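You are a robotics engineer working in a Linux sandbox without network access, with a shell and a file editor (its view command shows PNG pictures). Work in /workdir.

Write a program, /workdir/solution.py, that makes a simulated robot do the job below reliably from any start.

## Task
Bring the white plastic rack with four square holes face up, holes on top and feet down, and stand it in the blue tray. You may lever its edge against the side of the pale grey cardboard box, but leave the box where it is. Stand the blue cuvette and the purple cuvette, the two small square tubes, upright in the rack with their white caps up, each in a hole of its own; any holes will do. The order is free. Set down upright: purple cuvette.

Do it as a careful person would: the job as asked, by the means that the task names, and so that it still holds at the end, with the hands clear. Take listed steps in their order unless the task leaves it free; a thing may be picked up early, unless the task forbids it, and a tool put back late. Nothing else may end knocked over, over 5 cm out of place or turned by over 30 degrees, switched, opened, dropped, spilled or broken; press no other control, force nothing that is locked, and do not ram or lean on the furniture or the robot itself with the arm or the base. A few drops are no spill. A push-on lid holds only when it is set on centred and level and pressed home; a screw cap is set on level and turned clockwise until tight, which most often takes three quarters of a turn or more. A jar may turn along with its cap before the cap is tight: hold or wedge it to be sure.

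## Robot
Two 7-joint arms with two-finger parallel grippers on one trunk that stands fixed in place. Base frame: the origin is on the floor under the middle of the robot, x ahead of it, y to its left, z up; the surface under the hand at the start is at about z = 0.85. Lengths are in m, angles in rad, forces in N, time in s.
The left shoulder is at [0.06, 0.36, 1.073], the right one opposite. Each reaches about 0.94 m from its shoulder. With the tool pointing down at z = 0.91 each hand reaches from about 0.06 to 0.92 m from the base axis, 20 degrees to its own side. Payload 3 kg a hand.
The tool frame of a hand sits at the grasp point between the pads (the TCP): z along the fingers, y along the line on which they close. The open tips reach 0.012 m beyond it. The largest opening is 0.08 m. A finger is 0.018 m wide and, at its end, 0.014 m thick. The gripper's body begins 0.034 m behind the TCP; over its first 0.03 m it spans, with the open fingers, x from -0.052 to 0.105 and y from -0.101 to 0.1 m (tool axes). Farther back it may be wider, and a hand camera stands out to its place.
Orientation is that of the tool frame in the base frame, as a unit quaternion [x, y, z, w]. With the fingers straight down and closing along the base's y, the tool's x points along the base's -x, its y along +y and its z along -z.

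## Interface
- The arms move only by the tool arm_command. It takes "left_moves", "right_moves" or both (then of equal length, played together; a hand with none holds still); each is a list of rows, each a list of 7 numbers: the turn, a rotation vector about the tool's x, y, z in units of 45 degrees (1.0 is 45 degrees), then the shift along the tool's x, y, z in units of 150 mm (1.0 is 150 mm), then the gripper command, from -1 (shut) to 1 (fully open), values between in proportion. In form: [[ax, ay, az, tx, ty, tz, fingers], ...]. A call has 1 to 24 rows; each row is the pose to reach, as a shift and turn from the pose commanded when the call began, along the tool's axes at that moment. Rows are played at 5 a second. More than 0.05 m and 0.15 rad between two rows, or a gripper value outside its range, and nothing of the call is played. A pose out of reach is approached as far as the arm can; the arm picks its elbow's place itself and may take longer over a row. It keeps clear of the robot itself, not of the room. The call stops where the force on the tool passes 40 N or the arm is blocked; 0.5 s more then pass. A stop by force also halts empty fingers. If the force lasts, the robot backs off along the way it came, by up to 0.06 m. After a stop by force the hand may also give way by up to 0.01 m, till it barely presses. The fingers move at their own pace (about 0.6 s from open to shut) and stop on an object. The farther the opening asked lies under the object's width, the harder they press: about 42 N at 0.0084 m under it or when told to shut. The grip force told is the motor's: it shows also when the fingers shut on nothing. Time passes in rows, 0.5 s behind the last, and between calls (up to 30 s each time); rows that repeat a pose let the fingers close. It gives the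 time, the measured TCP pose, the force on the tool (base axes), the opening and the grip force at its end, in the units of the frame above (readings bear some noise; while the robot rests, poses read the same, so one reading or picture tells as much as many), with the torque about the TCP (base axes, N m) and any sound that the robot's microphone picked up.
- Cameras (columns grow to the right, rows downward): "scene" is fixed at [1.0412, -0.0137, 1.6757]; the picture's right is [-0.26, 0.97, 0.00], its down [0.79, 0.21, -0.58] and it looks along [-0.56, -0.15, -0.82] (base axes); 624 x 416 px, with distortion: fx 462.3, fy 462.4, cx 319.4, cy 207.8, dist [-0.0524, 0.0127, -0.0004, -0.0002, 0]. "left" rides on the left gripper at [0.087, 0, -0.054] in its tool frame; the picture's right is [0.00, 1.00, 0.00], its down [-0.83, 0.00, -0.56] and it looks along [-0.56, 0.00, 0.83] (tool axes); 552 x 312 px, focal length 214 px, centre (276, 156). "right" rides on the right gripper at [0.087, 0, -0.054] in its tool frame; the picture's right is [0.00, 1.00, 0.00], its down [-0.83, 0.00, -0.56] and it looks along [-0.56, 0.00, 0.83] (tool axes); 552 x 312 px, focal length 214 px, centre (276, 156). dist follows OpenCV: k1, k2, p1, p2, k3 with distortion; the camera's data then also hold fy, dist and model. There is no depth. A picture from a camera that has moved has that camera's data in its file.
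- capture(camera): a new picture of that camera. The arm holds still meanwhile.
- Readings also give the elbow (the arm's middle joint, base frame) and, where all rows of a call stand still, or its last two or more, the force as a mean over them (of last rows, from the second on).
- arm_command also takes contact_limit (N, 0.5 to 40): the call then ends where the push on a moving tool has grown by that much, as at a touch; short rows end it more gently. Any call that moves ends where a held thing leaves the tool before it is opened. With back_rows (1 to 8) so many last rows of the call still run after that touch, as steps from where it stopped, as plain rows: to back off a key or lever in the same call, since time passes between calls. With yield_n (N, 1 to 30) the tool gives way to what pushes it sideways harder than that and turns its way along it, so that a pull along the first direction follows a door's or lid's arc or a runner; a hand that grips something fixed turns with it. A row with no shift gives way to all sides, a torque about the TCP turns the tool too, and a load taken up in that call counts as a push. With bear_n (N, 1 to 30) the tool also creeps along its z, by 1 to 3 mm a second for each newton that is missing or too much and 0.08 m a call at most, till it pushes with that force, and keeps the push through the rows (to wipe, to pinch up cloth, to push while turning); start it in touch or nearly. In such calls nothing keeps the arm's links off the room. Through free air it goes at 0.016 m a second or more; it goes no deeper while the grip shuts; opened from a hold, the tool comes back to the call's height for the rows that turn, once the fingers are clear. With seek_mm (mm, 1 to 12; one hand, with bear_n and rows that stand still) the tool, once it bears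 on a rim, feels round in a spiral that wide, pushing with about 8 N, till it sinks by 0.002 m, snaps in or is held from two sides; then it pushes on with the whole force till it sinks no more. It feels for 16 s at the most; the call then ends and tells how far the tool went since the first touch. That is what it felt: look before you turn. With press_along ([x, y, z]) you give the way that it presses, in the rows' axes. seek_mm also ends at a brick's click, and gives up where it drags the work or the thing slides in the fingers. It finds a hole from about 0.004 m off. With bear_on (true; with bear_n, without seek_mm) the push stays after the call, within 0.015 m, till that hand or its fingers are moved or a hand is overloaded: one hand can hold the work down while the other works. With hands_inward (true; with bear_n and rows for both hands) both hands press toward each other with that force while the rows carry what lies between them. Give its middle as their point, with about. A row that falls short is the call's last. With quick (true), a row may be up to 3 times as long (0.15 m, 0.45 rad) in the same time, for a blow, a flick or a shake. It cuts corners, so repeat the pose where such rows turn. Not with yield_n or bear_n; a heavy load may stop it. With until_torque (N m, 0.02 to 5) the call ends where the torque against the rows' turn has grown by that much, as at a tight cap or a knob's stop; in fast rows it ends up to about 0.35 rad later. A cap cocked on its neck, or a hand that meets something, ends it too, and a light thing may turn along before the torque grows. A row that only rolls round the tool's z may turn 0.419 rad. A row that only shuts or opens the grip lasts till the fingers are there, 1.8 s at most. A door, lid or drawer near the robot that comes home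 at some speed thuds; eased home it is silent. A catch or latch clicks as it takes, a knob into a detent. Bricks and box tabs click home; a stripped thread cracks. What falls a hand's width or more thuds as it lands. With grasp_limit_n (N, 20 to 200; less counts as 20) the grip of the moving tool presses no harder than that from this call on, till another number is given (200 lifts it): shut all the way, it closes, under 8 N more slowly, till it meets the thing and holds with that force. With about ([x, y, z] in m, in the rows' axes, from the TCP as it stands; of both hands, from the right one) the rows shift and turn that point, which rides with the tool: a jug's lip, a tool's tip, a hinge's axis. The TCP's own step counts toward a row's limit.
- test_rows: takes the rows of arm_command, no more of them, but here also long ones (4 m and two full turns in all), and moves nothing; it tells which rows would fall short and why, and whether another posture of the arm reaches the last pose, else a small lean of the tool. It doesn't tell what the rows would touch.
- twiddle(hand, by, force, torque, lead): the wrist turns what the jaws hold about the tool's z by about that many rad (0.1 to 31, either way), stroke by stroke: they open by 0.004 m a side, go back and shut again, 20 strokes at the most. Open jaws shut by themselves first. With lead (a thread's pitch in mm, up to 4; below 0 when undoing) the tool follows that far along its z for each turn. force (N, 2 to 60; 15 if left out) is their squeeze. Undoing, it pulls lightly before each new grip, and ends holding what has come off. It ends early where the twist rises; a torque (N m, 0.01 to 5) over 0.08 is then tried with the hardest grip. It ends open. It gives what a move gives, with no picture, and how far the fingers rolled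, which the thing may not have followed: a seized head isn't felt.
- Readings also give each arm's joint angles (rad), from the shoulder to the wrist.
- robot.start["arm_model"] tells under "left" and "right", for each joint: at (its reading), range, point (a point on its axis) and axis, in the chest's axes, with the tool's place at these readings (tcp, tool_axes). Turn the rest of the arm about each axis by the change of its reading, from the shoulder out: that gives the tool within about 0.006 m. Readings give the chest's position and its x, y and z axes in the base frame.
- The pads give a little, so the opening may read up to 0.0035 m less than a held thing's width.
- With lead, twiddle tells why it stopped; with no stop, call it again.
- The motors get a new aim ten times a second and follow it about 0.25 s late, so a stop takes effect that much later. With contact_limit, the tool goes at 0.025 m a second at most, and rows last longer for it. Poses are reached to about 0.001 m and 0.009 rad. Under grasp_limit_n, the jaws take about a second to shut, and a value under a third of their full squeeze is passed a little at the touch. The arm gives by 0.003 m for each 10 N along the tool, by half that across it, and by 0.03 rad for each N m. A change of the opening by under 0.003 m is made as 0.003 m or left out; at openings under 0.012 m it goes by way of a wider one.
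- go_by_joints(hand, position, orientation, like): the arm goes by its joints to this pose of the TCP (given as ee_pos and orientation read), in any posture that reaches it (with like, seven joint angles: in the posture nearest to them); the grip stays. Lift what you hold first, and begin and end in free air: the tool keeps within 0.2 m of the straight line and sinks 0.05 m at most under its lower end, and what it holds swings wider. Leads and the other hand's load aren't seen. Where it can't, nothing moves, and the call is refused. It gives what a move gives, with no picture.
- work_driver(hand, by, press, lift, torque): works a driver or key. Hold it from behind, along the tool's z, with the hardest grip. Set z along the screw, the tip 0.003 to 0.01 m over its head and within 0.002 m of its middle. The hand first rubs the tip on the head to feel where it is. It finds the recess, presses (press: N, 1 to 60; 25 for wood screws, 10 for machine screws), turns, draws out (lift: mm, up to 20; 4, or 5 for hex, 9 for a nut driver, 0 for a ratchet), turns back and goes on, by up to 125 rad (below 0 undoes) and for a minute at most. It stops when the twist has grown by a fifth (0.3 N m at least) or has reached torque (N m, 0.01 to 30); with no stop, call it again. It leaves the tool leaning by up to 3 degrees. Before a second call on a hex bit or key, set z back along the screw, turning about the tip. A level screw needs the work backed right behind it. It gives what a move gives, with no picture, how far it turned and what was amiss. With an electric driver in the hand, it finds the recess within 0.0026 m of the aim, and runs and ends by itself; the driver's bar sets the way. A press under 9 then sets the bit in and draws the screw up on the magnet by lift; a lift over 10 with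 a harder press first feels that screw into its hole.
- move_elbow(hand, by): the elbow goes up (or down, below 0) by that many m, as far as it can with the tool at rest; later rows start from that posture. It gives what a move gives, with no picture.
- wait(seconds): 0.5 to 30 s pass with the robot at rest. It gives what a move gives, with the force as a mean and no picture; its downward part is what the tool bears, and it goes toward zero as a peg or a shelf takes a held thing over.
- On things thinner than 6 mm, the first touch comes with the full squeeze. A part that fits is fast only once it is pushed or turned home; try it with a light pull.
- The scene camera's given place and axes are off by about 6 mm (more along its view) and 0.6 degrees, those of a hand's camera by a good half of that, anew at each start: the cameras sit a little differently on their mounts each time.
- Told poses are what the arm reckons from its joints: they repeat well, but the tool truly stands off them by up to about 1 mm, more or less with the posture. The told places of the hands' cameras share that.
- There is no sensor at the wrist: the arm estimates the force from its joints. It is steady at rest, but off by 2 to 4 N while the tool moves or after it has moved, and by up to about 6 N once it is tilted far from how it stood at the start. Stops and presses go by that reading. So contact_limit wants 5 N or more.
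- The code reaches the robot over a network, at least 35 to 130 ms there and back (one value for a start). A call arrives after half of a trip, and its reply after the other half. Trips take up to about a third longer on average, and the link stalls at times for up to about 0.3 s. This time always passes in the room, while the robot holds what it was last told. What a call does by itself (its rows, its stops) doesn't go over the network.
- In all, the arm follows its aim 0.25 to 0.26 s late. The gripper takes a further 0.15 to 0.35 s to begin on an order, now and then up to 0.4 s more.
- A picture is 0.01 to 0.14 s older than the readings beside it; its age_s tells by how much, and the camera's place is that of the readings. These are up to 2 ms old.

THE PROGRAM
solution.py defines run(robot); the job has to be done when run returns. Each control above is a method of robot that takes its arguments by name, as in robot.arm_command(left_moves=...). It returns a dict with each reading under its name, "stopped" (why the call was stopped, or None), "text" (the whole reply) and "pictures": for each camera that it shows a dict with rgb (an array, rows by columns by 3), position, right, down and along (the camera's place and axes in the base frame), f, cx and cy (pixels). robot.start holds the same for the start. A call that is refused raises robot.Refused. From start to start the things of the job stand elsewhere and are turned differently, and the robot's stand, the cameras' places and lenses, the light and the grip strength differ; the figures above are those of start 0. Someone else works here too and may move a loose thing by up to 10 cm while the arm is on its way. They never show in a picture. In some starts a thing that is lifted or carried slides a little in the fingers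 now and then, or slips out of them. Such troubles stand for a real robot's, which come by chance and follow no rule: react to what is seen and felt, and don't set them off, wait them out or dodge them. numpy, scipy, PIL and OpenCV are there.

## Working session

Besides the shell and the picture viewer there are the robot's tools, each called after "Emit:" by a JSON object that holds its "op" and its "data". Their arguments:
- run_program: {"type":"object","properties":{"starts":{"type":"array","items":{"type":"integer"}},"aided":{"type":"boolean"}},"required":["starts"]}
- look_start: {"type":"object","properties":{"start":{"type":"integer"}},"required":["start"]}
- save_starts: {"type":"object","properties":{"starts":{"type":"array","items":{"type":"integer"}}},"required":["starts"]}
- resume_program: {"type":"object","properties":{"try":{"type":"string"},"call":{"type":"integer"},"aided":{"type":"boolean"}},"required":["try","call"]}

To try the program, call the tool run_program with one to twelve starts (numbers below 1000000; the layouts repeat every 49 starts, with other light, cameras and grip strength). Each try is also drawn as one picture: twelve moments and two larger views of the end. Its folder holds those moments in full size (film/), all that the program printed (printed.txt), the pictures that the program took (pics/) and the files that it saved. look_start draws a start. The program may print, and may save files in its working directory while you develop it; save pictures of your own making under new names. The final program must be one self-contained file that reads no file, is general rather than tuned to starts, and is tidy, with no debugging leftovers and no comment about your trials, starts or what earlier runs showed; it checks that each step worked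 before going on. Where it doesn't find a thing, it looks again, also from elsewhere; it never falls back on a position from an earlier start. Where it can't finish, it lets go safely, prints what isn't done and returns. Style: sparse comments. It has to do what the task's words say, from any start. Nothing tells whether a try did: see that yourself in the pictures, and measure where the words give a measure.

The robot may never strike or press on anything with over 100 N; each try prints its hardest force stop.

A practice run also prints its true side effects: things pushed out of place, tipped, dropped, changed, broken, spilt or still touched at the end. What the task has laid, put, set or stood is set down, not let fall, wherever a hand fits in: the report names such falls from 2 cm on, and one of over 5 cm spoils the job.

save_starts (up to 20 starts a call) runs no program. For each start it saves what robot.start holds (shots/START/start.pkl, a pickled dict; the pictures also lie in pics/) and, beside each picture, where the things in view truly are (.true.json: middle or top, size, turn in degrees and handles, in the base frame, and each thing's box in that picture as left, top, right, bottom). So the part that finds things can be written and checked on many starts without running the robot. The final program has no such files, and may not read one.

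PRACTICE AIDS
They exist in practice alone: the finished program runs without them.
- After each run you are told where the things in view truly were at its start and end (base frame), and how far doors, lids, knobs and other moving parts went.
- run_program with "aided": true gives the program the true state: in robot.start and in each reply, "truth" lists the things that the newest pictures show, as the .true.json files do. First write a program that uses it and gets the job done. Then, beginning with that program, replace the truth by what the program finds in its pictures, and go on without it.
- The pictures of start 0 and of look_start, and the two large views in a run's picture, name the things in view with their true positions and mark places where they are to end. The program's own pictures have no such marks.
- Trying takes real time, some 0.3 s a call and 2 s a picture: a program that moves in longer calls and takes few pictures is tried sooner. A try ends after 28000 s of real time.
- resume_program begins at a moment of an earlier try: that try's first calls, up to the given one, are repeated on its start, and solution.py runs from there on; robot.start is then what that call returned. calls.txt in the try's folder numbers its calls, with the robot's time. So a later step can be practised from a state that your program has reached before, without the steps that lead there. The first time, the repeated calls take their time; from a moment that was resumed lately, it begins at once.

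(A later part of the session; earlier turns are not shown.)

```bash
    return np.where((grips[:, 2, 2] > 0.3) | (kind != "air"), 0, -np.inf)


class Job:
    def __init__(self, robot):
        self.scene = Scene()
        self.hands = Hands(robot, self.scene)
        self.first_view = View("left", robot.start["pictures"]["left"], self.hands.tool("left"), self.hands.width("left"))
        self.near_edge = None
        self.focus = None
        self.aim = None
        self.doubted = {}

    # ------------------------------------------------------------ the state of things

    def hole_of(self, name):
        return self.scene.hole_under(self.scene.pose[name]) if name in self.scene.pose else None

    def seated(self):
        return [name for name in TUBES if self.hole_of(name) is not None]

    def rack_done(self):
        pose = self.scene.pose
        if "rack" not in pose or "tray" not in pose:
            return False
        inside = apply(inv(pose["tray"]) @ pose["rack"], SHAPES["rack"].corners)
        return pose["rack"][2, 2] > np.cos(rad(3)) and (np.abs(inside[:, :2]) < (0.108, 0.068)).all()

    def undone(self):
        return ["rack"] * (not self.rack_done()) + [name for name in TUBES if name not in self.seated()]

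    def in_hands(self):
        return [load.name for load in self.hands.held.values()]

    def missing(self):
        return [name for name in SHAPES if name not in self.scene.pose and name not in self.in_hands()]

    def put(self, name, T):
        """Notes a thing's new pose; cuvettes in the rack go along with it."""
        pose = self.scene.pose
        if name in ("rack", "tray") and name in pose and T[:3, 0] @ pose[name][:3, 0] < 0:
            T = T @ frame(rot(np.pi * Z))
        for rider in self.seated() if name == "rack" else ():
            pose[rider] = T @ inv(pose[name]) @ pose[rider]
        pose[name] = levelled(T) if name in TUBES else T

    # ------------------------------------------------------------ looking

    def picture(self, hand):
        """Takes a picture, measures from it how the hand's load sits, and blanks the load out of it."""
        view, held = self.hands.capture(hand), self.hands.held
        if hand in held:
            fit = self.scene.in_hand(held[hand].name, held[hand].grip, view)
            if fit.share > 0.45:
                held[hand] = held[hand]._replace(grip=fit.pose)
            seen = inv(self.scene.camera(view)) @ view.tool @ held[hand].grip
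            view.free = view.without(view.free, SHAPES[held[hand].name].solids, seen, 0.001)
        return view

    def look(self, hand, wanted=None):
        """Measures the wanted thing in a new picture, and follows any other that has been moved."""
        scene, view = self.scene, self.picture(hand)
        for name in [n for n in SHAPES if n in scene.pose and n not in self.in_hands()]:
            share, count = scene.quality(name, scene.pose[name], [view])
            if name != wanted and (share > 0.25 or count < 40 or name in self.seated()):
                continue
            fit = scene.refit(name, view)
            if fit.share < (SEEN if name == wanted else 0.7) or fit.count < 15:
                fit = scene.seek(name, [view])
                if fit and (fit.share < 0.72 or fit.count < 40 or not scene.is_flat(name, fit.pose)):
                    fit = None
            if fit:
                self.put(name, fit.pose)
            elif name == wanted and norm(self.doubted.get(name, 0) - scene.pose[name][:3, 3]) > 0.005:
                self.doubted[name] = scene.pose[name][:3, 3]
                raise Setback(f"the {name} is not seen where it was", self.doubted[name])

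    def identify(self, views):
        """Fits each thing to the views, or searches them for it; the names of those that they show."""
        scene, shown, rough = self.scene, set(), self.near_edge is None
        for name in [n for n in SHAPES if n not in self.in_hands()]:
            fit = scene.settle(name, scene.pose[name], views) if name in scene.pose else Fit(None, 0, 100)
            if fit.count < 40:
                continue
            if fit.share < 0.7:
                found = scene.seek(name, views)
                if found and found.count >= 60 and found.share > max(0.35 if rough else 0.6, fit.share + 0.08):
                    fit = found
            if fit.share > (0.35 if rough else SEEN):
                self.put(name, fit.pose)
                shown.add(name)
                if rough and name != "tray":
                    scene.calibrate(views)
            elif name not in ("box", "tray"):
                scene.pose.pop(name, None)
        return shown

    def views_from(self, vantages, most):
        """Pictures from the first reachable pose of each vantage."""
        hands, views = self.hands, []
        for again in (False, True):
            if len(views) < 2 and again and "right" not in hands.held:
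                hands.park("right", afresh=True)
                views = []
            elif again:
                break
            for poses in vantages:
                if len(views) < most and any(hands.travel("right", pose) for pose in poses):
                    views.append(self.picture("right"))
        return views

    def views_around(self, point, most=3):
        yaws = (15, 75, 135, 180, -35)
        return self.views_from([[overlooking(point, yaw, h) for h in (0.13, 0.2, 0.3)] for yaw in yaws], most)

    def survey(self):
        """Looks closely at the place in doubt, then from other sides while a thing is missing; the names shown."""
        hands, shown, views = self.hands, set(), []
        if "left" not in hands.held:
            hands.park("left")
        if "right" not in hands.held:
            hands.opening["right"] = OPEN
        for where in [self.focus, VANTAGES[0], "tray", VANTAGES[1], VANTAGES[2]]:
            if isinstance(where, list):
                views = self.views_from([[pose] for pose in where], 4)
            elif isinstance(where, np.ndarray):
                views = self.views_around(where)
            elif where in self.scene.pose:
                views = self.views_around(self.scene.pose[where][:3, 3], 5)
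            else:
                continue
            if len(views) < 2:
                continue
            shown |= self.identify(views)
            if self.near_edge is None and not {"box", "tray"} & set(self.missing()):
                self.calibrate(views)
            if not self.missing() or hands.held:
                break
        if self.near_edge is None:
            raise Setback("not found: " + ", ".join(self.missing()))
        return shown

    def calibrate(self, views):
        """Fits the cameras' mounts, with two close views added, and lays out the room to work in."""
        scene, hands = self.scene, self.hands
        hands.left_bound = max(0.08, scene.pose["tray"][1, 3] + 0.135)
        name = next(n for n in ("purple", "blue", "rack", "tray") if n in scene.pose)
        over = scene.pose[name][:3, 3] * (1, 1, 0) + (TABLE + 0.09) * Z
        scene.calibrate(views + [self.picture("right") for yaw in (130, 20) if hands.travel("right", pointing(over, yaw))])
        scene.calibrate([self.first_view], trust=True)
        self.near_edge = float(np.clip(scene.pose["box"][0, 3] - 0.26, 0.44, 0.6))

    # ------------------------------------------------------------ where things can go

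    def on_bench(self, name, turns, height, room, close_to):
        """Poses at the best free spots of the bench, and the liking of each."""
        grid = np.meshgrid(self.near_edge + np.arange(0, 0.2, 0.03), np.arange(-0.43, -0.02, 0.03), [TABLE + 0.01])
        points = np.stack(grid, -1).reshape(-1, 3)
        things = [(T, SHAPES[n].solids + np.repeat([0, 0.05 * (n == "box")], 3))
                  for n, T in self.scene.pose.items() if n != name]
        space = distances(points, things)
        liking = bonus(space, room + 0.04) * 2 - 2 - 3 * norm(points[:, :2] - close_to[:2])
        best = np.argsort(-np.where(space > room, liking, -np.inf))[:min(10, np.sum(space > room))]
        spots = points[best, None] * (1, 1, 0) + (TABLE + height) * Z
        return frame(turns[None], spots).reshape(-1, 4, 4), np.repeat(liking[best], len(turns))

    def in_tray(self):
        offsets = np.array([(x, y, 0.006) for x in (-0.015, 0, 0.015) for y in (-0.015, 0, 0.015)])
        targets = self.scene.pose["tray"] @ frame(yawed(np.eye(3), (0, 180))[:, None], offsets).reshape(-1, 4, 4)
        targets[:, 2, 3] = TRAY_FLOOR + RACK_TOP
        far = norm(targets[:, :2, 3] - self.hands.arms["right"].points[0, :2])
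        from_box = distances(targets[:, :3, 3], [(self.scene.pose["box"], SHAPES["box"].solids)])
        liking = 2 * bonus(from_box, 0.13) - 15 * np.maximum(far - 0.72, 0) - np.tile(12 * norm(offsets[:, :2]), 2)
        tubes = [(T, SHAPES[n].solids) for n, T in self.scene.pose.items() if n in TUBES]
        space = gaps(targets, SHAPES["rack"].solids, tubes)
        return targets[space > 0.025], liking[space > 0.025]

    def in_holes(self, name):
        taken = [self.hole_of(tube) for tube in self.seated() if tube != name]
        holes = [hole for hole in range(len(HOLES)) if hole not in taken]
        targets = self.scene.pose["rack"] @ SEATS[holes, None] @ frame(rot(np.outer(rad([0, 90, 180, 270]), X)))
        targets = targets.reshape(-1, 4, 4)
        liking = np.repeat([-0.4 * any(abs(hole - t) == 1 for t in taken) for hole in holes], 4)
        liking = liking - 8 * np.maximum(self.near_edge - 0.05 - targets[:, 0, 3], 0)
        loose = [(T, SHAPES[n].solids) for n, T in self.scene.pose.items() if n in TUBES and n != name]
        free = gaps(shifted(targets, 0.01 * Z), SHAPES[name].solids, loose) > 0.003
        return targets[free], liking[free]

    def in_air(self):
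        """The rack on end between the arms, with its holes toward the left one."""
        upright = np.array([np.column_stack([s * Z, s * X, Y]) for s in (1, -1)])
        turns = np.concatenate([yawed(R, (-20, 0, 20)) for R in upright])
        points = np.array([(self.near_edge + x, y, z) for x in (-0.04, 0.02) for y in (-0.28, -0.2)
                           for z in (0.98, 1.02, 1.07)])
        targets = frame(turns[None], points[:, None]).reshape(-1, 4, 4)
        things = self.hands.obstacles("left", ["rack"])[:-1]
        takers = np.array([targets @ frame(R, -R @ PAD) for R in yawed(DOWN, (0, 180))])
        liking = self.hands.rate("left", takers.reshape(-1, 4, 4), 0.05, things).reshape(2, -1).max(0)
        good = np.isfinite(liking) & (gaps(targets, SHAPES["rack"].solids, things) > 0.02)
        return targets[good], (liking - 5 * targets[:, 2, 3])[good]

    def destinations(self, hand, name, T, detour):
        """Where a thing, now at T, may go next, the best first: kind, target poses, liking of each."""
        here, around = T[:3, 3], np.arange(0, 360, 30)
        if name == "rack":
            yield ("tray",) + self.in_tray()
            if detour or T[2, 2] < 0.99:
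                yield ("bench",) + self.on_bench(name, yawed(np.eye(3), around), RACK_TOP, 0.09, here)
            if hand == "right":
                yield ("air",) + self.in_air()
            if detour:
                yield ("bench",) + self.on_bench(name, yawed(DOWN, around), RACK_TOP, 0.09, here)
        else:
            if self.rack_done():
                yield ("hole",) + self.in_holes(name)
            if detour or T[2, 0] < 0.99 or here[2] > TABLE + TUBE_END + 0.002:
                yield ("bench",) + self.on_bench(name, yawed(CAP_UP, around), TUBE_END, 0.05, here)
            if detour:
                turns = np.concatenate([yawed(rot(rad(roll) * X), (90, 135, 180, -90)) for roll in (0, 90, 180, 270)])
                yield ("bench",) + self.on_bench(name, turns, TUBE_SIDE, 0.06, here)

    # ------------------------------------------------------------ planning a transfer

    def grasps(self, hand, name, lengthwise):
        """Possible grasps as tool poses, openings and merits; the fingers close on the thing's sides or ends."""
        T = self.scene.pose[name]
        if name == "rack":
            half, points = 0.016, np.outer([0, -0.017, 0.017, -0.034, 0.034, -0.048, 0.048], X)
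            sides, liking = rot(np.outer(rad([0, 180]), X)), -12 * norm(points)
        elif lengthwise:
            half, points = TUBE_END, np.outer([0, -0.003, 0.003, -0.005, 0.005], Y)
            sides, liking = yawed(np.eye(3), (90, -90)), -100 * norm(points)
        else:
            half, points = TUBE_SIDE, np.outer([0.017, 0.02, 0.009, 0, -0.014], X)
            sides, liking = rot(np.outer(rad([0, 90, 180, 270]), X)), np.array([0, -0.1, -0.1, -0.2, -0.4])
        R = (T[:3, :3] @ sides[:, None] @ rot(np.outer(rad(np.arange(0, 360, 5)), Y))).reshape(-1, 3, 3)
        R = R[R[:, 2, 2] < (0.3 if name in self.in_hands() else -0.3)]
        tools = frame(R[None], apply(T, points)[:, None] - R @ PAD).reshape(-1, 4, 4)
        lowest = apply(tools, corners(finger_blocks(2 * half + 0.016)))[:, :, 2].min(1)
        lift = np.maximum(self.scene.floor(T[:3, 3]) + 0.0012 - lowest, 0)
        askew = np.arccos(np.minimum(np.abs(tools[:, :3, 2] @ T[:3, :3]).max(1), 1))
        tools, liking = shifted(tools, lift[:, None] * Z), np.repeat(liking, len(R)) - 100 * lift - 1.2 * askew
        tools, liking = tools[lift < 0.0075], liking[lift < 0.0075]
        obstacles = self.hands.obstacles(hand)
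        openings = 2 * half + np.array([0.018, 0.008])
        merits = np.array([self.hands.rate(hand, tools, opening, obstacles) for opening in openings]) + liking
        good = np.isfinite(merits.max(0))
        return tools[good], openings[merits.argmax(0)][good], merits.max(0)[good]

    def rate_places(self, hand, name, kind, grips, opening, targets, spare):
        """The merit and the tool's pose for leaving a thing, held in each of the grips, at each target."""
        tools = targets[None] @ inv(grips)[:, None]
        lowest = apply(tools, corners(finger_blocks(opening)))[..., 2].min(-1)
        lift = np.maximum(apply(targets, SHAPES[name].corners)[..., 2].min(-1) + 0.0008 - lowest, 0)
        tools = shifted(tools, np.minimum(lift, 0.005 - 0.004 * spare)[..., None] * Z)
        merits = self.hands.rate(hand, tools.reshape(-1, 4, 4), opening, self.hands.obstacles(hand, [name]), spare)
        return merits.reshape(lift.shape) - 100 * lift + suits(kind, grips, spare)[:, None], tools

    def plan_pick(self, hand, name, detour=False):
        """A grasp from which a thing can be brought a step on: the path to it, its pose and opening, or None."""
        T = self.scene.pose[name]
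        for lengthwise in (False, True) if detour and name in TUBES else (False,):
            tools, openings, merits = self.grasps(hand, name, lengthwise)
            for kind, targets, liking in self.destinations(hand, name, T, detour) if len(tools) else ():
                if not len(targets):
                    continue
                grips = inv(tools) @ T
                height = ((apply(inv(grips), corners(PALM)) @ targets[:, 2, :3].T).min(1) + targets[:, 2, 3]).max(1) - TABLE
                first = np.where(height > 0.004, merits + 2 * bonus(height, 0.02) + suits(kind, grips, 1), -np.inf)
                chosen = np.argsort(-first)[:min(np.isfinite(first).sum(), 4000 // len(targets), 80)]
                if not len(chosen):
                    continue
                total, places = self.rate_places(hand, name, kind, grips[chosen], openings[chosen].max(), targets, 1)
                plan = self.best_transfer(hand, name, kind, tools[chosen], openings[chosen], places,
                                          total + merits[chosen, None] + liking)
                if plan:
                    return plan
        return None

    def best_transfer(self, hand, name, kind, grasps, openings, places, merits):
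        """Rehearses pairs of grasp and place, the best first, until one is in reach all the way."""
        hands = self.hands
        for _ in range(14):
            i, j = np.unravel_index(np.argmax(merits), merits.shape)
            if not np.isfinite(merits[i, j]):
                break
            load, place = Load(name, inv(grasps[i]) @ self.scene.pose[name], openings[i]), places[i, j]
            pick = np.array([backed(grasps[i], HOVER / 2), grasps[i], self.lifted(hand, grasps[i], load)])
            alike = near(grasps[i], grasps, 1, rad(8))
            there = hands.route(hand, hands.tool(hand), hands.joints(hand), backed(grasps[i], HOVER), pick,
                                hands.bulk(hand, load.opening), hands.obstacles(hand))
            if not there or not hands.in_reach(hand, np.concatenate([there[0], pick])):
                merits[alike] = -np.inf
            elif hands.route(hand, pick[-1], there[1], shifted(place, LIFT[kind] * Z), np.array([place, backed(place, HOVER)]),
                             hands.bulk(hand, load.opening, load), hands.obstacles(hand, [name])):
                return there[0], grasps[i], load.opening
            else:
                merits[alike] -= 2 * near(place, places[alike], 1, rad(20))
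                merits[i, j] = -np.inf
        return None

    def lifted(self, hand, tool, load):
        """The tool raised from a grasp, and a little aside if that takes its load off a neighbour."""
        poses = shifted(tool, 0.035 * Z + 0.008 * np.array([0 * X, X, -X, Y, -Y]))
        room = gaps(poses @ load.grip, SHAPES[load.name].solids, self.hands.obstacles(hand, [load.name]))
        return poses[np.argmax(np.minimum(room, 0.008))]

    def plan_place(self, hand):
        """Where the hand's load goes next: kind, the thing's pose there and the path to a point over it."""
        hands = self.hands
        load, tool = hands.held[hand], hands.tool(hand)
        for kind, targets, liking in self.destinations(hand, load.name, tool @ load.grip, True):
            if not len(targets):
                continue
            merits, places = (a[0] for a in self.rate_places(hand, load.name, kind, load.grip[None], load.opening, targets, 0))
            overs = shifted(places, LIFT[kind] * Z)
            merits += liking - 0.15 * norm(change(tool, overs)[:, 3:]) + 1.5 * near(tool, overs, 0.012, 0.25)
            for _ in range(12):
                j = np.argmax(merits)
                if not np.isfinite(merits[j]):
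                    break
                path = hands.way_to(hand, overs[j], np.array([places[j], backed(places[j], HOVER)]))
                if path is not None:
                    return kind, targets[j], path
                merits -= 2 * near(places[j], places, 1, rad(20))
                merits[j] = -np.inf
        raise Setback(f"no place for the {load.name} is in reach")

    # ------------------------------------------------------------ acting

    def close_on(self, hand, name, grasp):
        """Moves in along the fingers and shuts them on a thing."""
        hands, opening = self.hands, self.hands.opening[hand]
        hands.trim(hand, backed(grasp, HOVER), 0.0015)
        hands.approach(hand, grasp)
        hands.set_fingers(hand, 0, grasp_limit_n=GRIP_FORCE[name])
        grip = inv(hands.tool(hand)) @ self.scene.pose[name]
        axis = grip[:3, np.argmax(np.abs(grip[1, :3]))]
        grip = frame(swing(axis * np.sign(axis[1]), Y) @ grip[:3, :3], grip[:3, 3] * (1, 0, 1))
        if abs(hands.width(hand) - thickness(name, grip)) > 0.0035:
            hands.set_fingers(hand, opening)
            raise Setback(f"the fingers did not close on the {name}")
        del self.scene.pose[name]
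        hands.held[hand] = Load(name, grip, opening)

    def fetch(self, hand, name, detour):
        """Picks a thing up, if it can be brought on from there; whether it did."""
        hands = self.hands
        for _ in range(4):
            plan = self.plan_pick(hand, name, detour)
            if not plan:
                break
            path, self.aim, hands.opening[hand] = plan
            planned = self.scene.pose[name]
            hands.go(hand, path)
            self.look(hand, name)
            grasp = self.scene.pose[name] @ inv(planned) @ self.aim
            merit = hands.rate(hand, shifted(grasp, 0.001 * Z)[None], hands.opening[hand], hands.obstacles(hand), 0)
            if near(planned, self.scene.pose[name], 0.005, 0.1) and np.isfinite(merit[0]):
                self.close_on(hand, name, grasp)
                hands.slide(hand, self.lifted(hand, hands.tool(hand), hands.held[hand]), 0.008)
                self.picture(hand)
                return True
        return False

    def deliver(self, hand):
        """Takes the hand's load over its next place, looks again until both agree, and leaves it there."""
        hands, pose = self.hands, self.scene.pose
        for _ in range(6):
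            kind, target, path = self.plan_place(hand)
            self.aim = shifted(path[-1], -LIFT[kind] * Z)
            hands.go(hand, path)
            if kind == "air":
                return self.hand_over()
            base = {"tray": "tray", "hole": "rack"}.get(kind)
            before = pose[base] if base else None
            self.look(hand, base)
            if base:
                target = pose[base] @ inv(before) @ target
            if near(self.aim, target @ inv(hands.held[hand].grip), 0.007, 0.07):
                return self.insert(hand, target) if kind == "hole" else self.set_down(hand, target)
        raise Setback(f"the {hands.held[hand].name} does not come to rest over its place")

    def lower(self, hand, place, beyond):
        """Sinks to a pose and beyond it until the load touches; how far above the pose it ended."""
        self.hands.slide(hand, shifted(place, -beyond * Z), 0.0012, contact_limit=6)
        return self.hands.tool(hand)[2, 3] - place[2, 3]

    def let_go(self, hand, T):
        hands = self.hands
        load = hands.held.pop(hand)
        self.put(load.name, T)
        hands.set_fingers(hand, load.opening)
        hands.slide(hand, backed(hands.tool(hand), HOVER), 0.012)

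    def set_down(self, hand, target):
        hands, name = self.hands, self.hands.held[hand].name
        leeway = 0.011 if name in TUBES else 0.005
        for _ in range(4):
            place = target @ inv(hands.held[hand].grip)
            hands.approach(hand, shifted(place, (leeway + 0.004) * Z))
            self.picture(hand)
            if near(place, target @ inv(hands.held[hand].grip), 0.003, 0.035):
                if self.lower(hand, place, leeway) > leeway:
                    break
                self.let_go(hand, target)
                return self.look(hand, name)
        raise Setback(f"the {name} does not come down on its place")

    def insert(self, hand, target):
        """Lines the cuvette up with its hole by sight, just over the rack, and sinks it in by feel."""
        hands, pose, name = self.hands, self.scene.pose, self.hands.held[hand].name
        in_rack, depth = inv(pose["rack"]) @ target, RACK_TOP - HOLE_FLOOR
        for aside in ((0, 0), (0, 0), (1, 0), (-1, 0), (0, 1), (0, -1)):
            for attempt in range(4):
                place = pose["rack"] @ in_rack @ inv(hands.held[hand].grip)
                place = shifted(place, 0.0015 * place[:3, :2] @ aside * (1, 1, 0))
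                over = shifted(place, (depth + 0.005) * Z)
                if not near(self.aim, place, 0.015, 0.2):
                    raise Setback(f"the {name} is no longer over its hole")
                if attempt and near(hands.tool(hand), over, 0.0012, 0.025):
                    break
                hands.approach(hand, over)
                self.look(hand, "rack")
            hands.trim(hand, over, 0.0004)
            if self.lower(hand, place, 0.004) < 0.006:
                self.let_go(hand, pose["rack"] @ in_rack)
                self.focus = pose["rack"][:3, 3]
                return
            hands.slide(hand, over, 0.004)
        raise Setback(f"the {name} does not go into its hole")

    def hand_over(self):
        """The left hand takes the rack from the right one, from the side of the holes."""
        hands, pose = self.hands, self.scene.pose
        try:
            for _ in range(3):
                self.picture("right")
                planned = pose["rack"] = hands.tool("right") @ hands.held["right"].grip
                plan = self.plan_pick("left", "rack")
                if not plan:
                    break
                path, grasp, hands.opening["left"] = plan
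                hands.go("left", path)
                self.picture("right")
                if near(planned, hands.tool("right") @ hands.held["right"].grip, 0.004, 0.08):
                    self.close_on("left", "rack", grasp)
                    break
        finally:
            pose.pop("rack", None)
        if "left" not in hands.held:
            raise Setback("the left hand cannot take the rack")
        hands.set_fingers("right", hands.held.pop("right").opening)
        hands.slide("right", backed(hands.tool("right"), HOVER), 0.012)
        hands.park("right")
        self.picture("left")

    def pick_up_next(self):
        """Picks up the rack, or a cuvette that stands, or one that lies; a detour only if nothing else helps."""
        hands, pose = self.hands, self.scene.pose
        names = [name for name in self.undone() if name in pose]
        if "rack" in names and self.seated():
            names = self.seated()
        names.sort(key=lambda name: (name != "rack", pose[name][2, 0] < 0.9, -pose[name][1, 3]))
        if not names:
            raise Setback("not found: " + ", ".join(self.missing()))
        hands.park("left")
        if any(self.fetch("right", name, False) for name in names):
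            return
        for hand, detour in (("right", False), ("right", True), ("left", False), ("left", True)):
            hands.park("right", afresh=True)
            if any(self.fetch(hand, name, detour) for name in names):
                return
        raise Setback("nothing can be grasped", pose[names[0]][:3, 3])

    def withdraw(self):
        """After a setback, takes empty fingers back the way they came and lifts the hands off the things."""
        hands = self.hands
        for hand in PARKED:
            tool = hands.tool(hand)
            if hand not in hands.held and not near(tool, PARKED[hand], 0.02, 0.05):
                hands.slide(hand, backed(tool, 0.04), 0.01)
            hands.rise(hand, min(hands.tool(hand)[2, 3] + 0.04, TABLE + 0.11))

    def give_up(self):
        """Puts down what is held, on free bench if it can be reached, and takes the hands away."""
        hands = self.hands
        for hand in list(hands.held):
            load = hands.held[hand]
            T = hands.tool(hand) @ load.grip
            for spot in self.on_bench(load.name, T[None, :3, :3], T[2, 3] - TABLE, 0.08, T[:3, 3])[0]:
                if hands.travel(hand, spot @ inv(load.grip)):
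                    break
            hands.slide(hand, shifted(hands.tool(hand), (TABLE - T[2, 3]) * Z), 0.004, contact_limit=6)
            self.let_go(hand, hands.tool(hand) @ load.grip)
        for hand in PARKED:
            hands.park(hand)

    def work(self):
        """Surveys, picks up and delivers until the pictures show the job done; whether they did."""
        hands, patience, sure, shaken = self.hands, 20, False, False
        for _ in range(200):
            try:
                if shaken:
                    shaken = False
                    self.withdraw()
                if not sure or self.focus is not None:
                    shown, sure, self.focus = self.survey(), True, None
                    if not self.undone() and shown >= {"rack", *TUBES}:
                        hands.park("right")
                        return True
                elif hands.held:
                    self.deliver(next(iter(hands.held)))
                elif self.undone():
                    self.pick_up_next()
                else:
                    raise Setback("the cuvettes have not been seen in the rack", self.scene.pose["rack"][:3, 3])
            except Setback as setback:
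                print("Setback:", setback.reason)
                if not isinstance(setback, Slip):
                    patience -= 1
                    hands.shunned += [] if self.aim is None else [self.aim]
                self.focus = self.aim[:3, 3] if setback.where is None and self.aim is not None else setback.where
                self.aim, sure, shaken = None, False, True
                if not patience:
                    break
        return False


def run(robot):
    job = Job(robot)
    job.hands.rise("left", 1.3)
    if job.work():
        print("Done: the rack stands in the tray with both cuvettes in it.")
        return
    print("Not done:", ", ".join(job.undone()) or "the last check")
    for _ in range(3):
        try:
            return job.give_up()
        except Setback as setback:
            print("Setback:", setback.reason)
E
python3 - <<'E'
exec(open('dev/ed.py').read())
sub('a','''    """A step did not work out; the scene has to be looked at anew."""
''','''    """A step did not work out; the scene has to be looked at anew, first where it happened."""

    def __init__(self, reason, where=None):
        super().__init__(reason)
        self.reason, self.where = reason, where
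''')
f='dev/hooks.py'
between(f,'_wrap(Job, "identify"','_wrap(Job, "calibrate"','''_wrap(Job, "identify", lambda s, o, v: f"{len(v)}v missing {s.missing()} " + " ".join("%s:%.2f/%d" % (n, *s.scene.quality(n, T, v)) + (TR(n, T) if n in TUBES or n == "rack" else "") for n, T in s.scene.pose.items()) + f" undone {s.undone()}")
''')
sub(f,'lambda s, o, h, n: f"{h} {n} at','lambda s, o, h, n, d=False: f"{h} {n} {\'detour \' * d}at')
sub(f,'held=dict(s.held)','held={h: tuple(l) for h, l in s.held.items()}')
between(f,'def run(robot):',None,'''_run = run; _init = Job.__init__
def _i(s, r): _init(s, r); _J["job"] = s
Job.__init__ = _i
def run(robot):
    try: _run(_Robot(robot))
    except Exception: L(_tb.format_exc()); _pr(_tb.format_exc()[-600:])
    _pk.dump((_dump, robot.start["arm_model"]), open("dump.pkl", "wb"))
''')
sub(f,'''    L("PRINT", *a); _pr(*a)''','''    L("PRINT", *a); _J["p"] = _J.get("p", 0) + 1
    if _J["p"] < 7 or a[0] != "Setback:": _pr(" ".join(a)[:70])''')
sub('dev/show.py',"n,g=d['held'][d['hand']];","n,g=d['held'][d['hand']][:2];")
E
cat > dev/sim.py <<'E'
# kinematics-only stand-in for the robot, to exercise the planner
exec(open('/workdir/dev/lib.py').read())
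import json,time
np.set_printoptions(precision=2,suppress=True,linewidth=200)
def P(T): return "(%.0f %.0f %.0f|x %.2f %.2f %.2f z %.2f %.2f %.2f)" % (*(T[:3, 3] * 1000), *T[:3, 0], *T[:3, 2])
class Fake:
    class Refused(Exception): pass
    def __init__(s,n):
        s.start=pickle.load(open(f'/workdir/shots/{n}/start.pkl','rb')); s.now={k:v for k,v in s.start.items() if k!='pictures'}
        for h in PARKED: s.now[h+'_finger_force']=20
    def setq(s,h,q):
        T=s.job.hands.arms[h].forward(q[None])[0][0]; s.now=dict(s.now); s.now[h+'_joint angles']=q; s.now[h+'_ee_pos']=T[:3,3]; s.now[h+'_orientation']=Rotation.from_matrix(T[:3,:3]).as_quat(); s.now['stopped']=None; return s.now
    def run(s,k):
        h='left' if 'left_moves' in k else 'right'; r=np.array(k[h+'_moves']); p=s.job.hands.tool(h)@frame(rot(r[:,:3]*rad(45)),r[:,3:6]*0.15)
        q,m=s.job.hands.arms[h].follow(np.repeat(p,2,0)[None],s.job.hands.joints(h)); return h,r,p,q[0,-1],m[0,1::2]
    def test_rows(s,**k): return dict(text='fall short' if (s.run(k)[4]<0).any() else 'ok')
    def arm_command(s,**k):
        h,r,p,q,m=s.run(k); s.setq(h,q); w=(r[-1,6]+1)*0.04
        s.now[h+'_width']=w if w>0.001 else s.want[h]; return s.now
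    def go_by_joints(s,hand,like,**k): return s.setq(hand,np.array(like))
class Sim(Job):
    def picture(s,h): pass
    def look(s,h,w=None): pass
    def survey(s):
        s.hands.park('left') if 'left' not in s.hands.held else None
        if s.focus is not None: s.log.append('v%d'%len(s.views_around(s.focus)))
        else: s.hands.travel('right',pointing((0.53,-0.24,0.94),20))
        return set(SHAPES)
    def close_on(s,h,n,g):
        gr=inv(g)@s.scene.pose[n]; s.hands.robot.want[h]=thickness(n,gr); s.log.append(f"{h[0]}:{n}{'L' if abs(gr[1,0])>0.9 else ''}"); Job.close_on(s,h,n,g)
        if s.verbose: print('grasp',h,n,P(g),'grip',P(gr))
    def plan_place(s,h):
        o=Job.plan_place(s,h); s.log.append('>'+o[0]+('F' if o[0]=='bench' and o[1][2,2 if s.hands.held[h].name=='rack' else 0]<0.9 else ''))
        if s.verbose: print('place',o[0],P(o[1]),'tool',P(o[2][-1]),'top',o[2][:,2,3].max())
        return o
def layout(n):
    tr={}
    for f in glob.glob(f'/workdir/shots/{n}/pics/*.true.json'):
        j=json.load(open(f)); 
        for t in (j if isinstance(j,list) else j.get('things',j.get('truth'))): tr[t['name']]=t
    return {k:true_pose(k,tr[v]) for k,v in NAMES.items()}
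def simulate(n,poses,verbose=False):
    r=Fake(n); j=r.job=Sim(r); r.want={}; j.log=[]; j.verbose=verbose; j.hands.now=r.now; j.scene.pose.update(poses)
    j.near_edge=float(np.clip(poses['box'][0,3]-0.26,0.44,0.6)); j.hands.left_bound=max(0.08,poses['tray'][1,3]+0.135)
    global print
    old=print
    def pr(*a):
        if a[0]=='Setback:':
            j.log.append('!'+a[1][:25])
            if sum(x[0]=='!' for x in j.log)>2: raise StopIteration
        else: old(*a)
    print=pr
    try: ok=j.work()
    except StopIteration: ok=False
    print=old
    return ok,j
if __name__=='__main__':
    for n in map(int,sys.argv[1:]):
        t=time.time(); ok,j=simulate(n,layout(n),len(sys.argv)==2); print(n,ok,' '.join(j.log),'%.0fs'%(time.time()-t),flush=True)
E
ls shots/0/pics; OMP_NUM_THREADS=1 python3 dev/sim.py 6
```

```text
000_left.json
000_left.png
000_left.true.json
000_right.json
000_right.png
000_right.true.json
000_scene.json
000_scene.png
000_scene.true.jsonTraceback (most recent call last):
  File "/workdir/dev/sim.py", line 59, in <module>
    t=time.time(); ok,j=simulate(n,layout(n),len(sys.argv)==2); print(n,ok,' '.join(j.log),'%.0fs'%(time.time()-t),flush=True)
                                   ~~~~~~^^^
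  File "/workdir/dev/sim.py", line 41, in layout
    return {k:true_pose(k,tr[v]) for k,v in NAMES.items()}
                          ~~^^^
KeyError: 'box of spare lamps'
```

```bash
cd /workdir; ls; ls dev parts; wc -l parts/*.py; cat dev/sim.py; cat dev/build.sh
```

```text
__pycache__
dev
parts
pics
runs
shots
solution.py
start0
dev:
build.sh
col.py
crop.py
dims.py
dims2.py
ed.py
g.py
hooks.py
lib.py
lst.py
m2.py
mont.py
parts_v1
show.py
sim.py
t_arm.py
t_col.py
t_hand.py
t_p6.py
t_seek.py

parts:
a_geo.py
b_shapes.py
c_vision.py
d_scene.py
e_arm.py
f_hands.py
g_job.py
  126 parts/a_geo.py
  107 parts/b_shapes.py
  129 parts/c_vision.py
  278 parts/d_scene.py
  104 parts/e_arm.py
  209 parts/f_hands.py
  572 parts/g_job.py
 1525 total
# kinematics-only stand-in for the robot, to exercise the planner
exec(open('/workdir/dev/lib.py').read())
import json,time
np.set_printoptions(precision=2,suppress=True,linewidth=200)
def P(T): return "(%.0f %.0f %.0f|x %.2f %.2f %.2f z %.2f %.2f %.2f)" % (*(T[:3, 3] * 1000), *T[:3, 0], *T[:3, 2])
class Fake:
    class Refused(Exception): pass
    def __init__(s,n):
        s.start=pickle.load(open(f'/workdir/shots/{n}/start.pkl','rb')); s.now={k:v for k,v in s.start.items() if k!='pictures'}
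        for h in PARKED: s.now[h+'_finger_force']=20
    def setq(s,h,q):
        T=s.job.hands.arms[h].forward(q[None])[0][0]; s.now=dict(s.now); s.now[h+'_joint angles']=q; s.now[h+'_ee_pos']=T[:3,3]; s.now[h+'_orientation']=Rotation.from_matrix(T[:3,:3]).as_quat(); s.now['stopped']=None; return s.now
    def run(s,k):
        h='left' if 'left_moves' in k else 'right'; r=np.array(k[h+'_moves']); p=s.job.hands.tool(h)@frame(rot(r[:,:3]*rad(45)),r[:,3:6]*0.15)
        q,m=s.job.hands.arms[h].follow(np.repeat(p,2,0)[None],s.job.hands.joints(h)); return h,r,p,q[0,-1],m[0,1::2]
    def test_rows(s,**k): return dict(text='fall short' if (s.run(k)[4]<0).any() else 'ok')
    def arm_command(s,**k):
        h,r,p,q,m=s.run(k); s.setq(h,q); w=(r[-1,6]+1)*0.04
        s.now[h+'_width']=w if w>0.001 else s.want[h]; return s.now
    def go_by_joints(s,hand,like,**k): return s.setq(hand,np.array(like))
class Sim(Job):
    def picture(s,h): pass
    def look(s,h,w=None): pass
    def survey(s):
        s.hands.park('left') if 'left' not in s.hands.held else None
        if s.focus is not None: s.log.append('v%d'%len(s.views_around(s.focus)))
        else: s.hands.travel('right',pointing((0.53,-0.24,0.94),20))
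        return set(SHAPES)
    def close_on(s,h,n,g):
        gr=inv(g)@s.scene.pose[n]; s.hands.robot.want[h]=thickness(n,gr); s.log.append(f"{h[0]}:{n}{'L' if abs(gr[1,0])>0.9 else ''}"); Job.close_on(s,h,n,g)
        if s.verbose: print('grasp',h,n,P(g),'grip',P(gr))
    def plan_place(s,h):
        o=Job.plan_place(s,h); s.log.append('>'+o[0]+('F' if o[0]=='bench' and o[1][2,2 if s.hands.held[h].name=='rack' else 0]<0.9 else ''))
        if s.verbose: print('place',o[0],P(o[1]),'tool',P(o[2][-1]),'top',o[2][:,2,3].max())
        return o
def layout(n):
    tr={}
    for f in glob.glob(f'/workdir/shots/{n}/pics/*.true.json'):
        j=json.load(open(f)); 
        for t in (j if isinstance(j,list) else j.get('things',j.get('truth'))): tr[t['name']]=t
    return {k:true_pose(k,tr[v]) for k,v in NAMES.items()}
def simulate(n,poses,verbose=False):
    r=Fake(n); j=r.job=Sim(r); r.want={}; j.log=[]; j.verbose=verbose; j.hands.now=r.now; j.scene.pose.update(poses)
    j.near_edge=float(np.clip(poses['box'][0,3]-0.26,0.44,0.6)); j.hands.left_bound=max(0.08,poses['tray'][1,3]+0.135)
    global print
    old=print
    def pr(*a):
        if a[0]=='Setback:':
            j.log.append('!'+a[1][:25])
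            if sum(x[0]=='!' for x in j.log)>2: raise StopIteration
        else: old(*a)
    print=pr
    try: ok=j.work()
    except StopIteration: ok=False
    print=old
    return ok,j
if __name__=='__main__':
    for n in map(int,sys.argv[1:]):
        t=time.time(); ok,j=simulate(n,layout(n),len(sys.argv)==2); print(n,ok,' '.join(j.log),'%.0fs'%(time.time()-t),flush=True)
cd /workdir; if [ "$1" = final ]; then cat parts/*.py > solution.py; else cat parts/*.py dev/hooks.py > solution.py; fi; python3 -m py_compile solution.py
```

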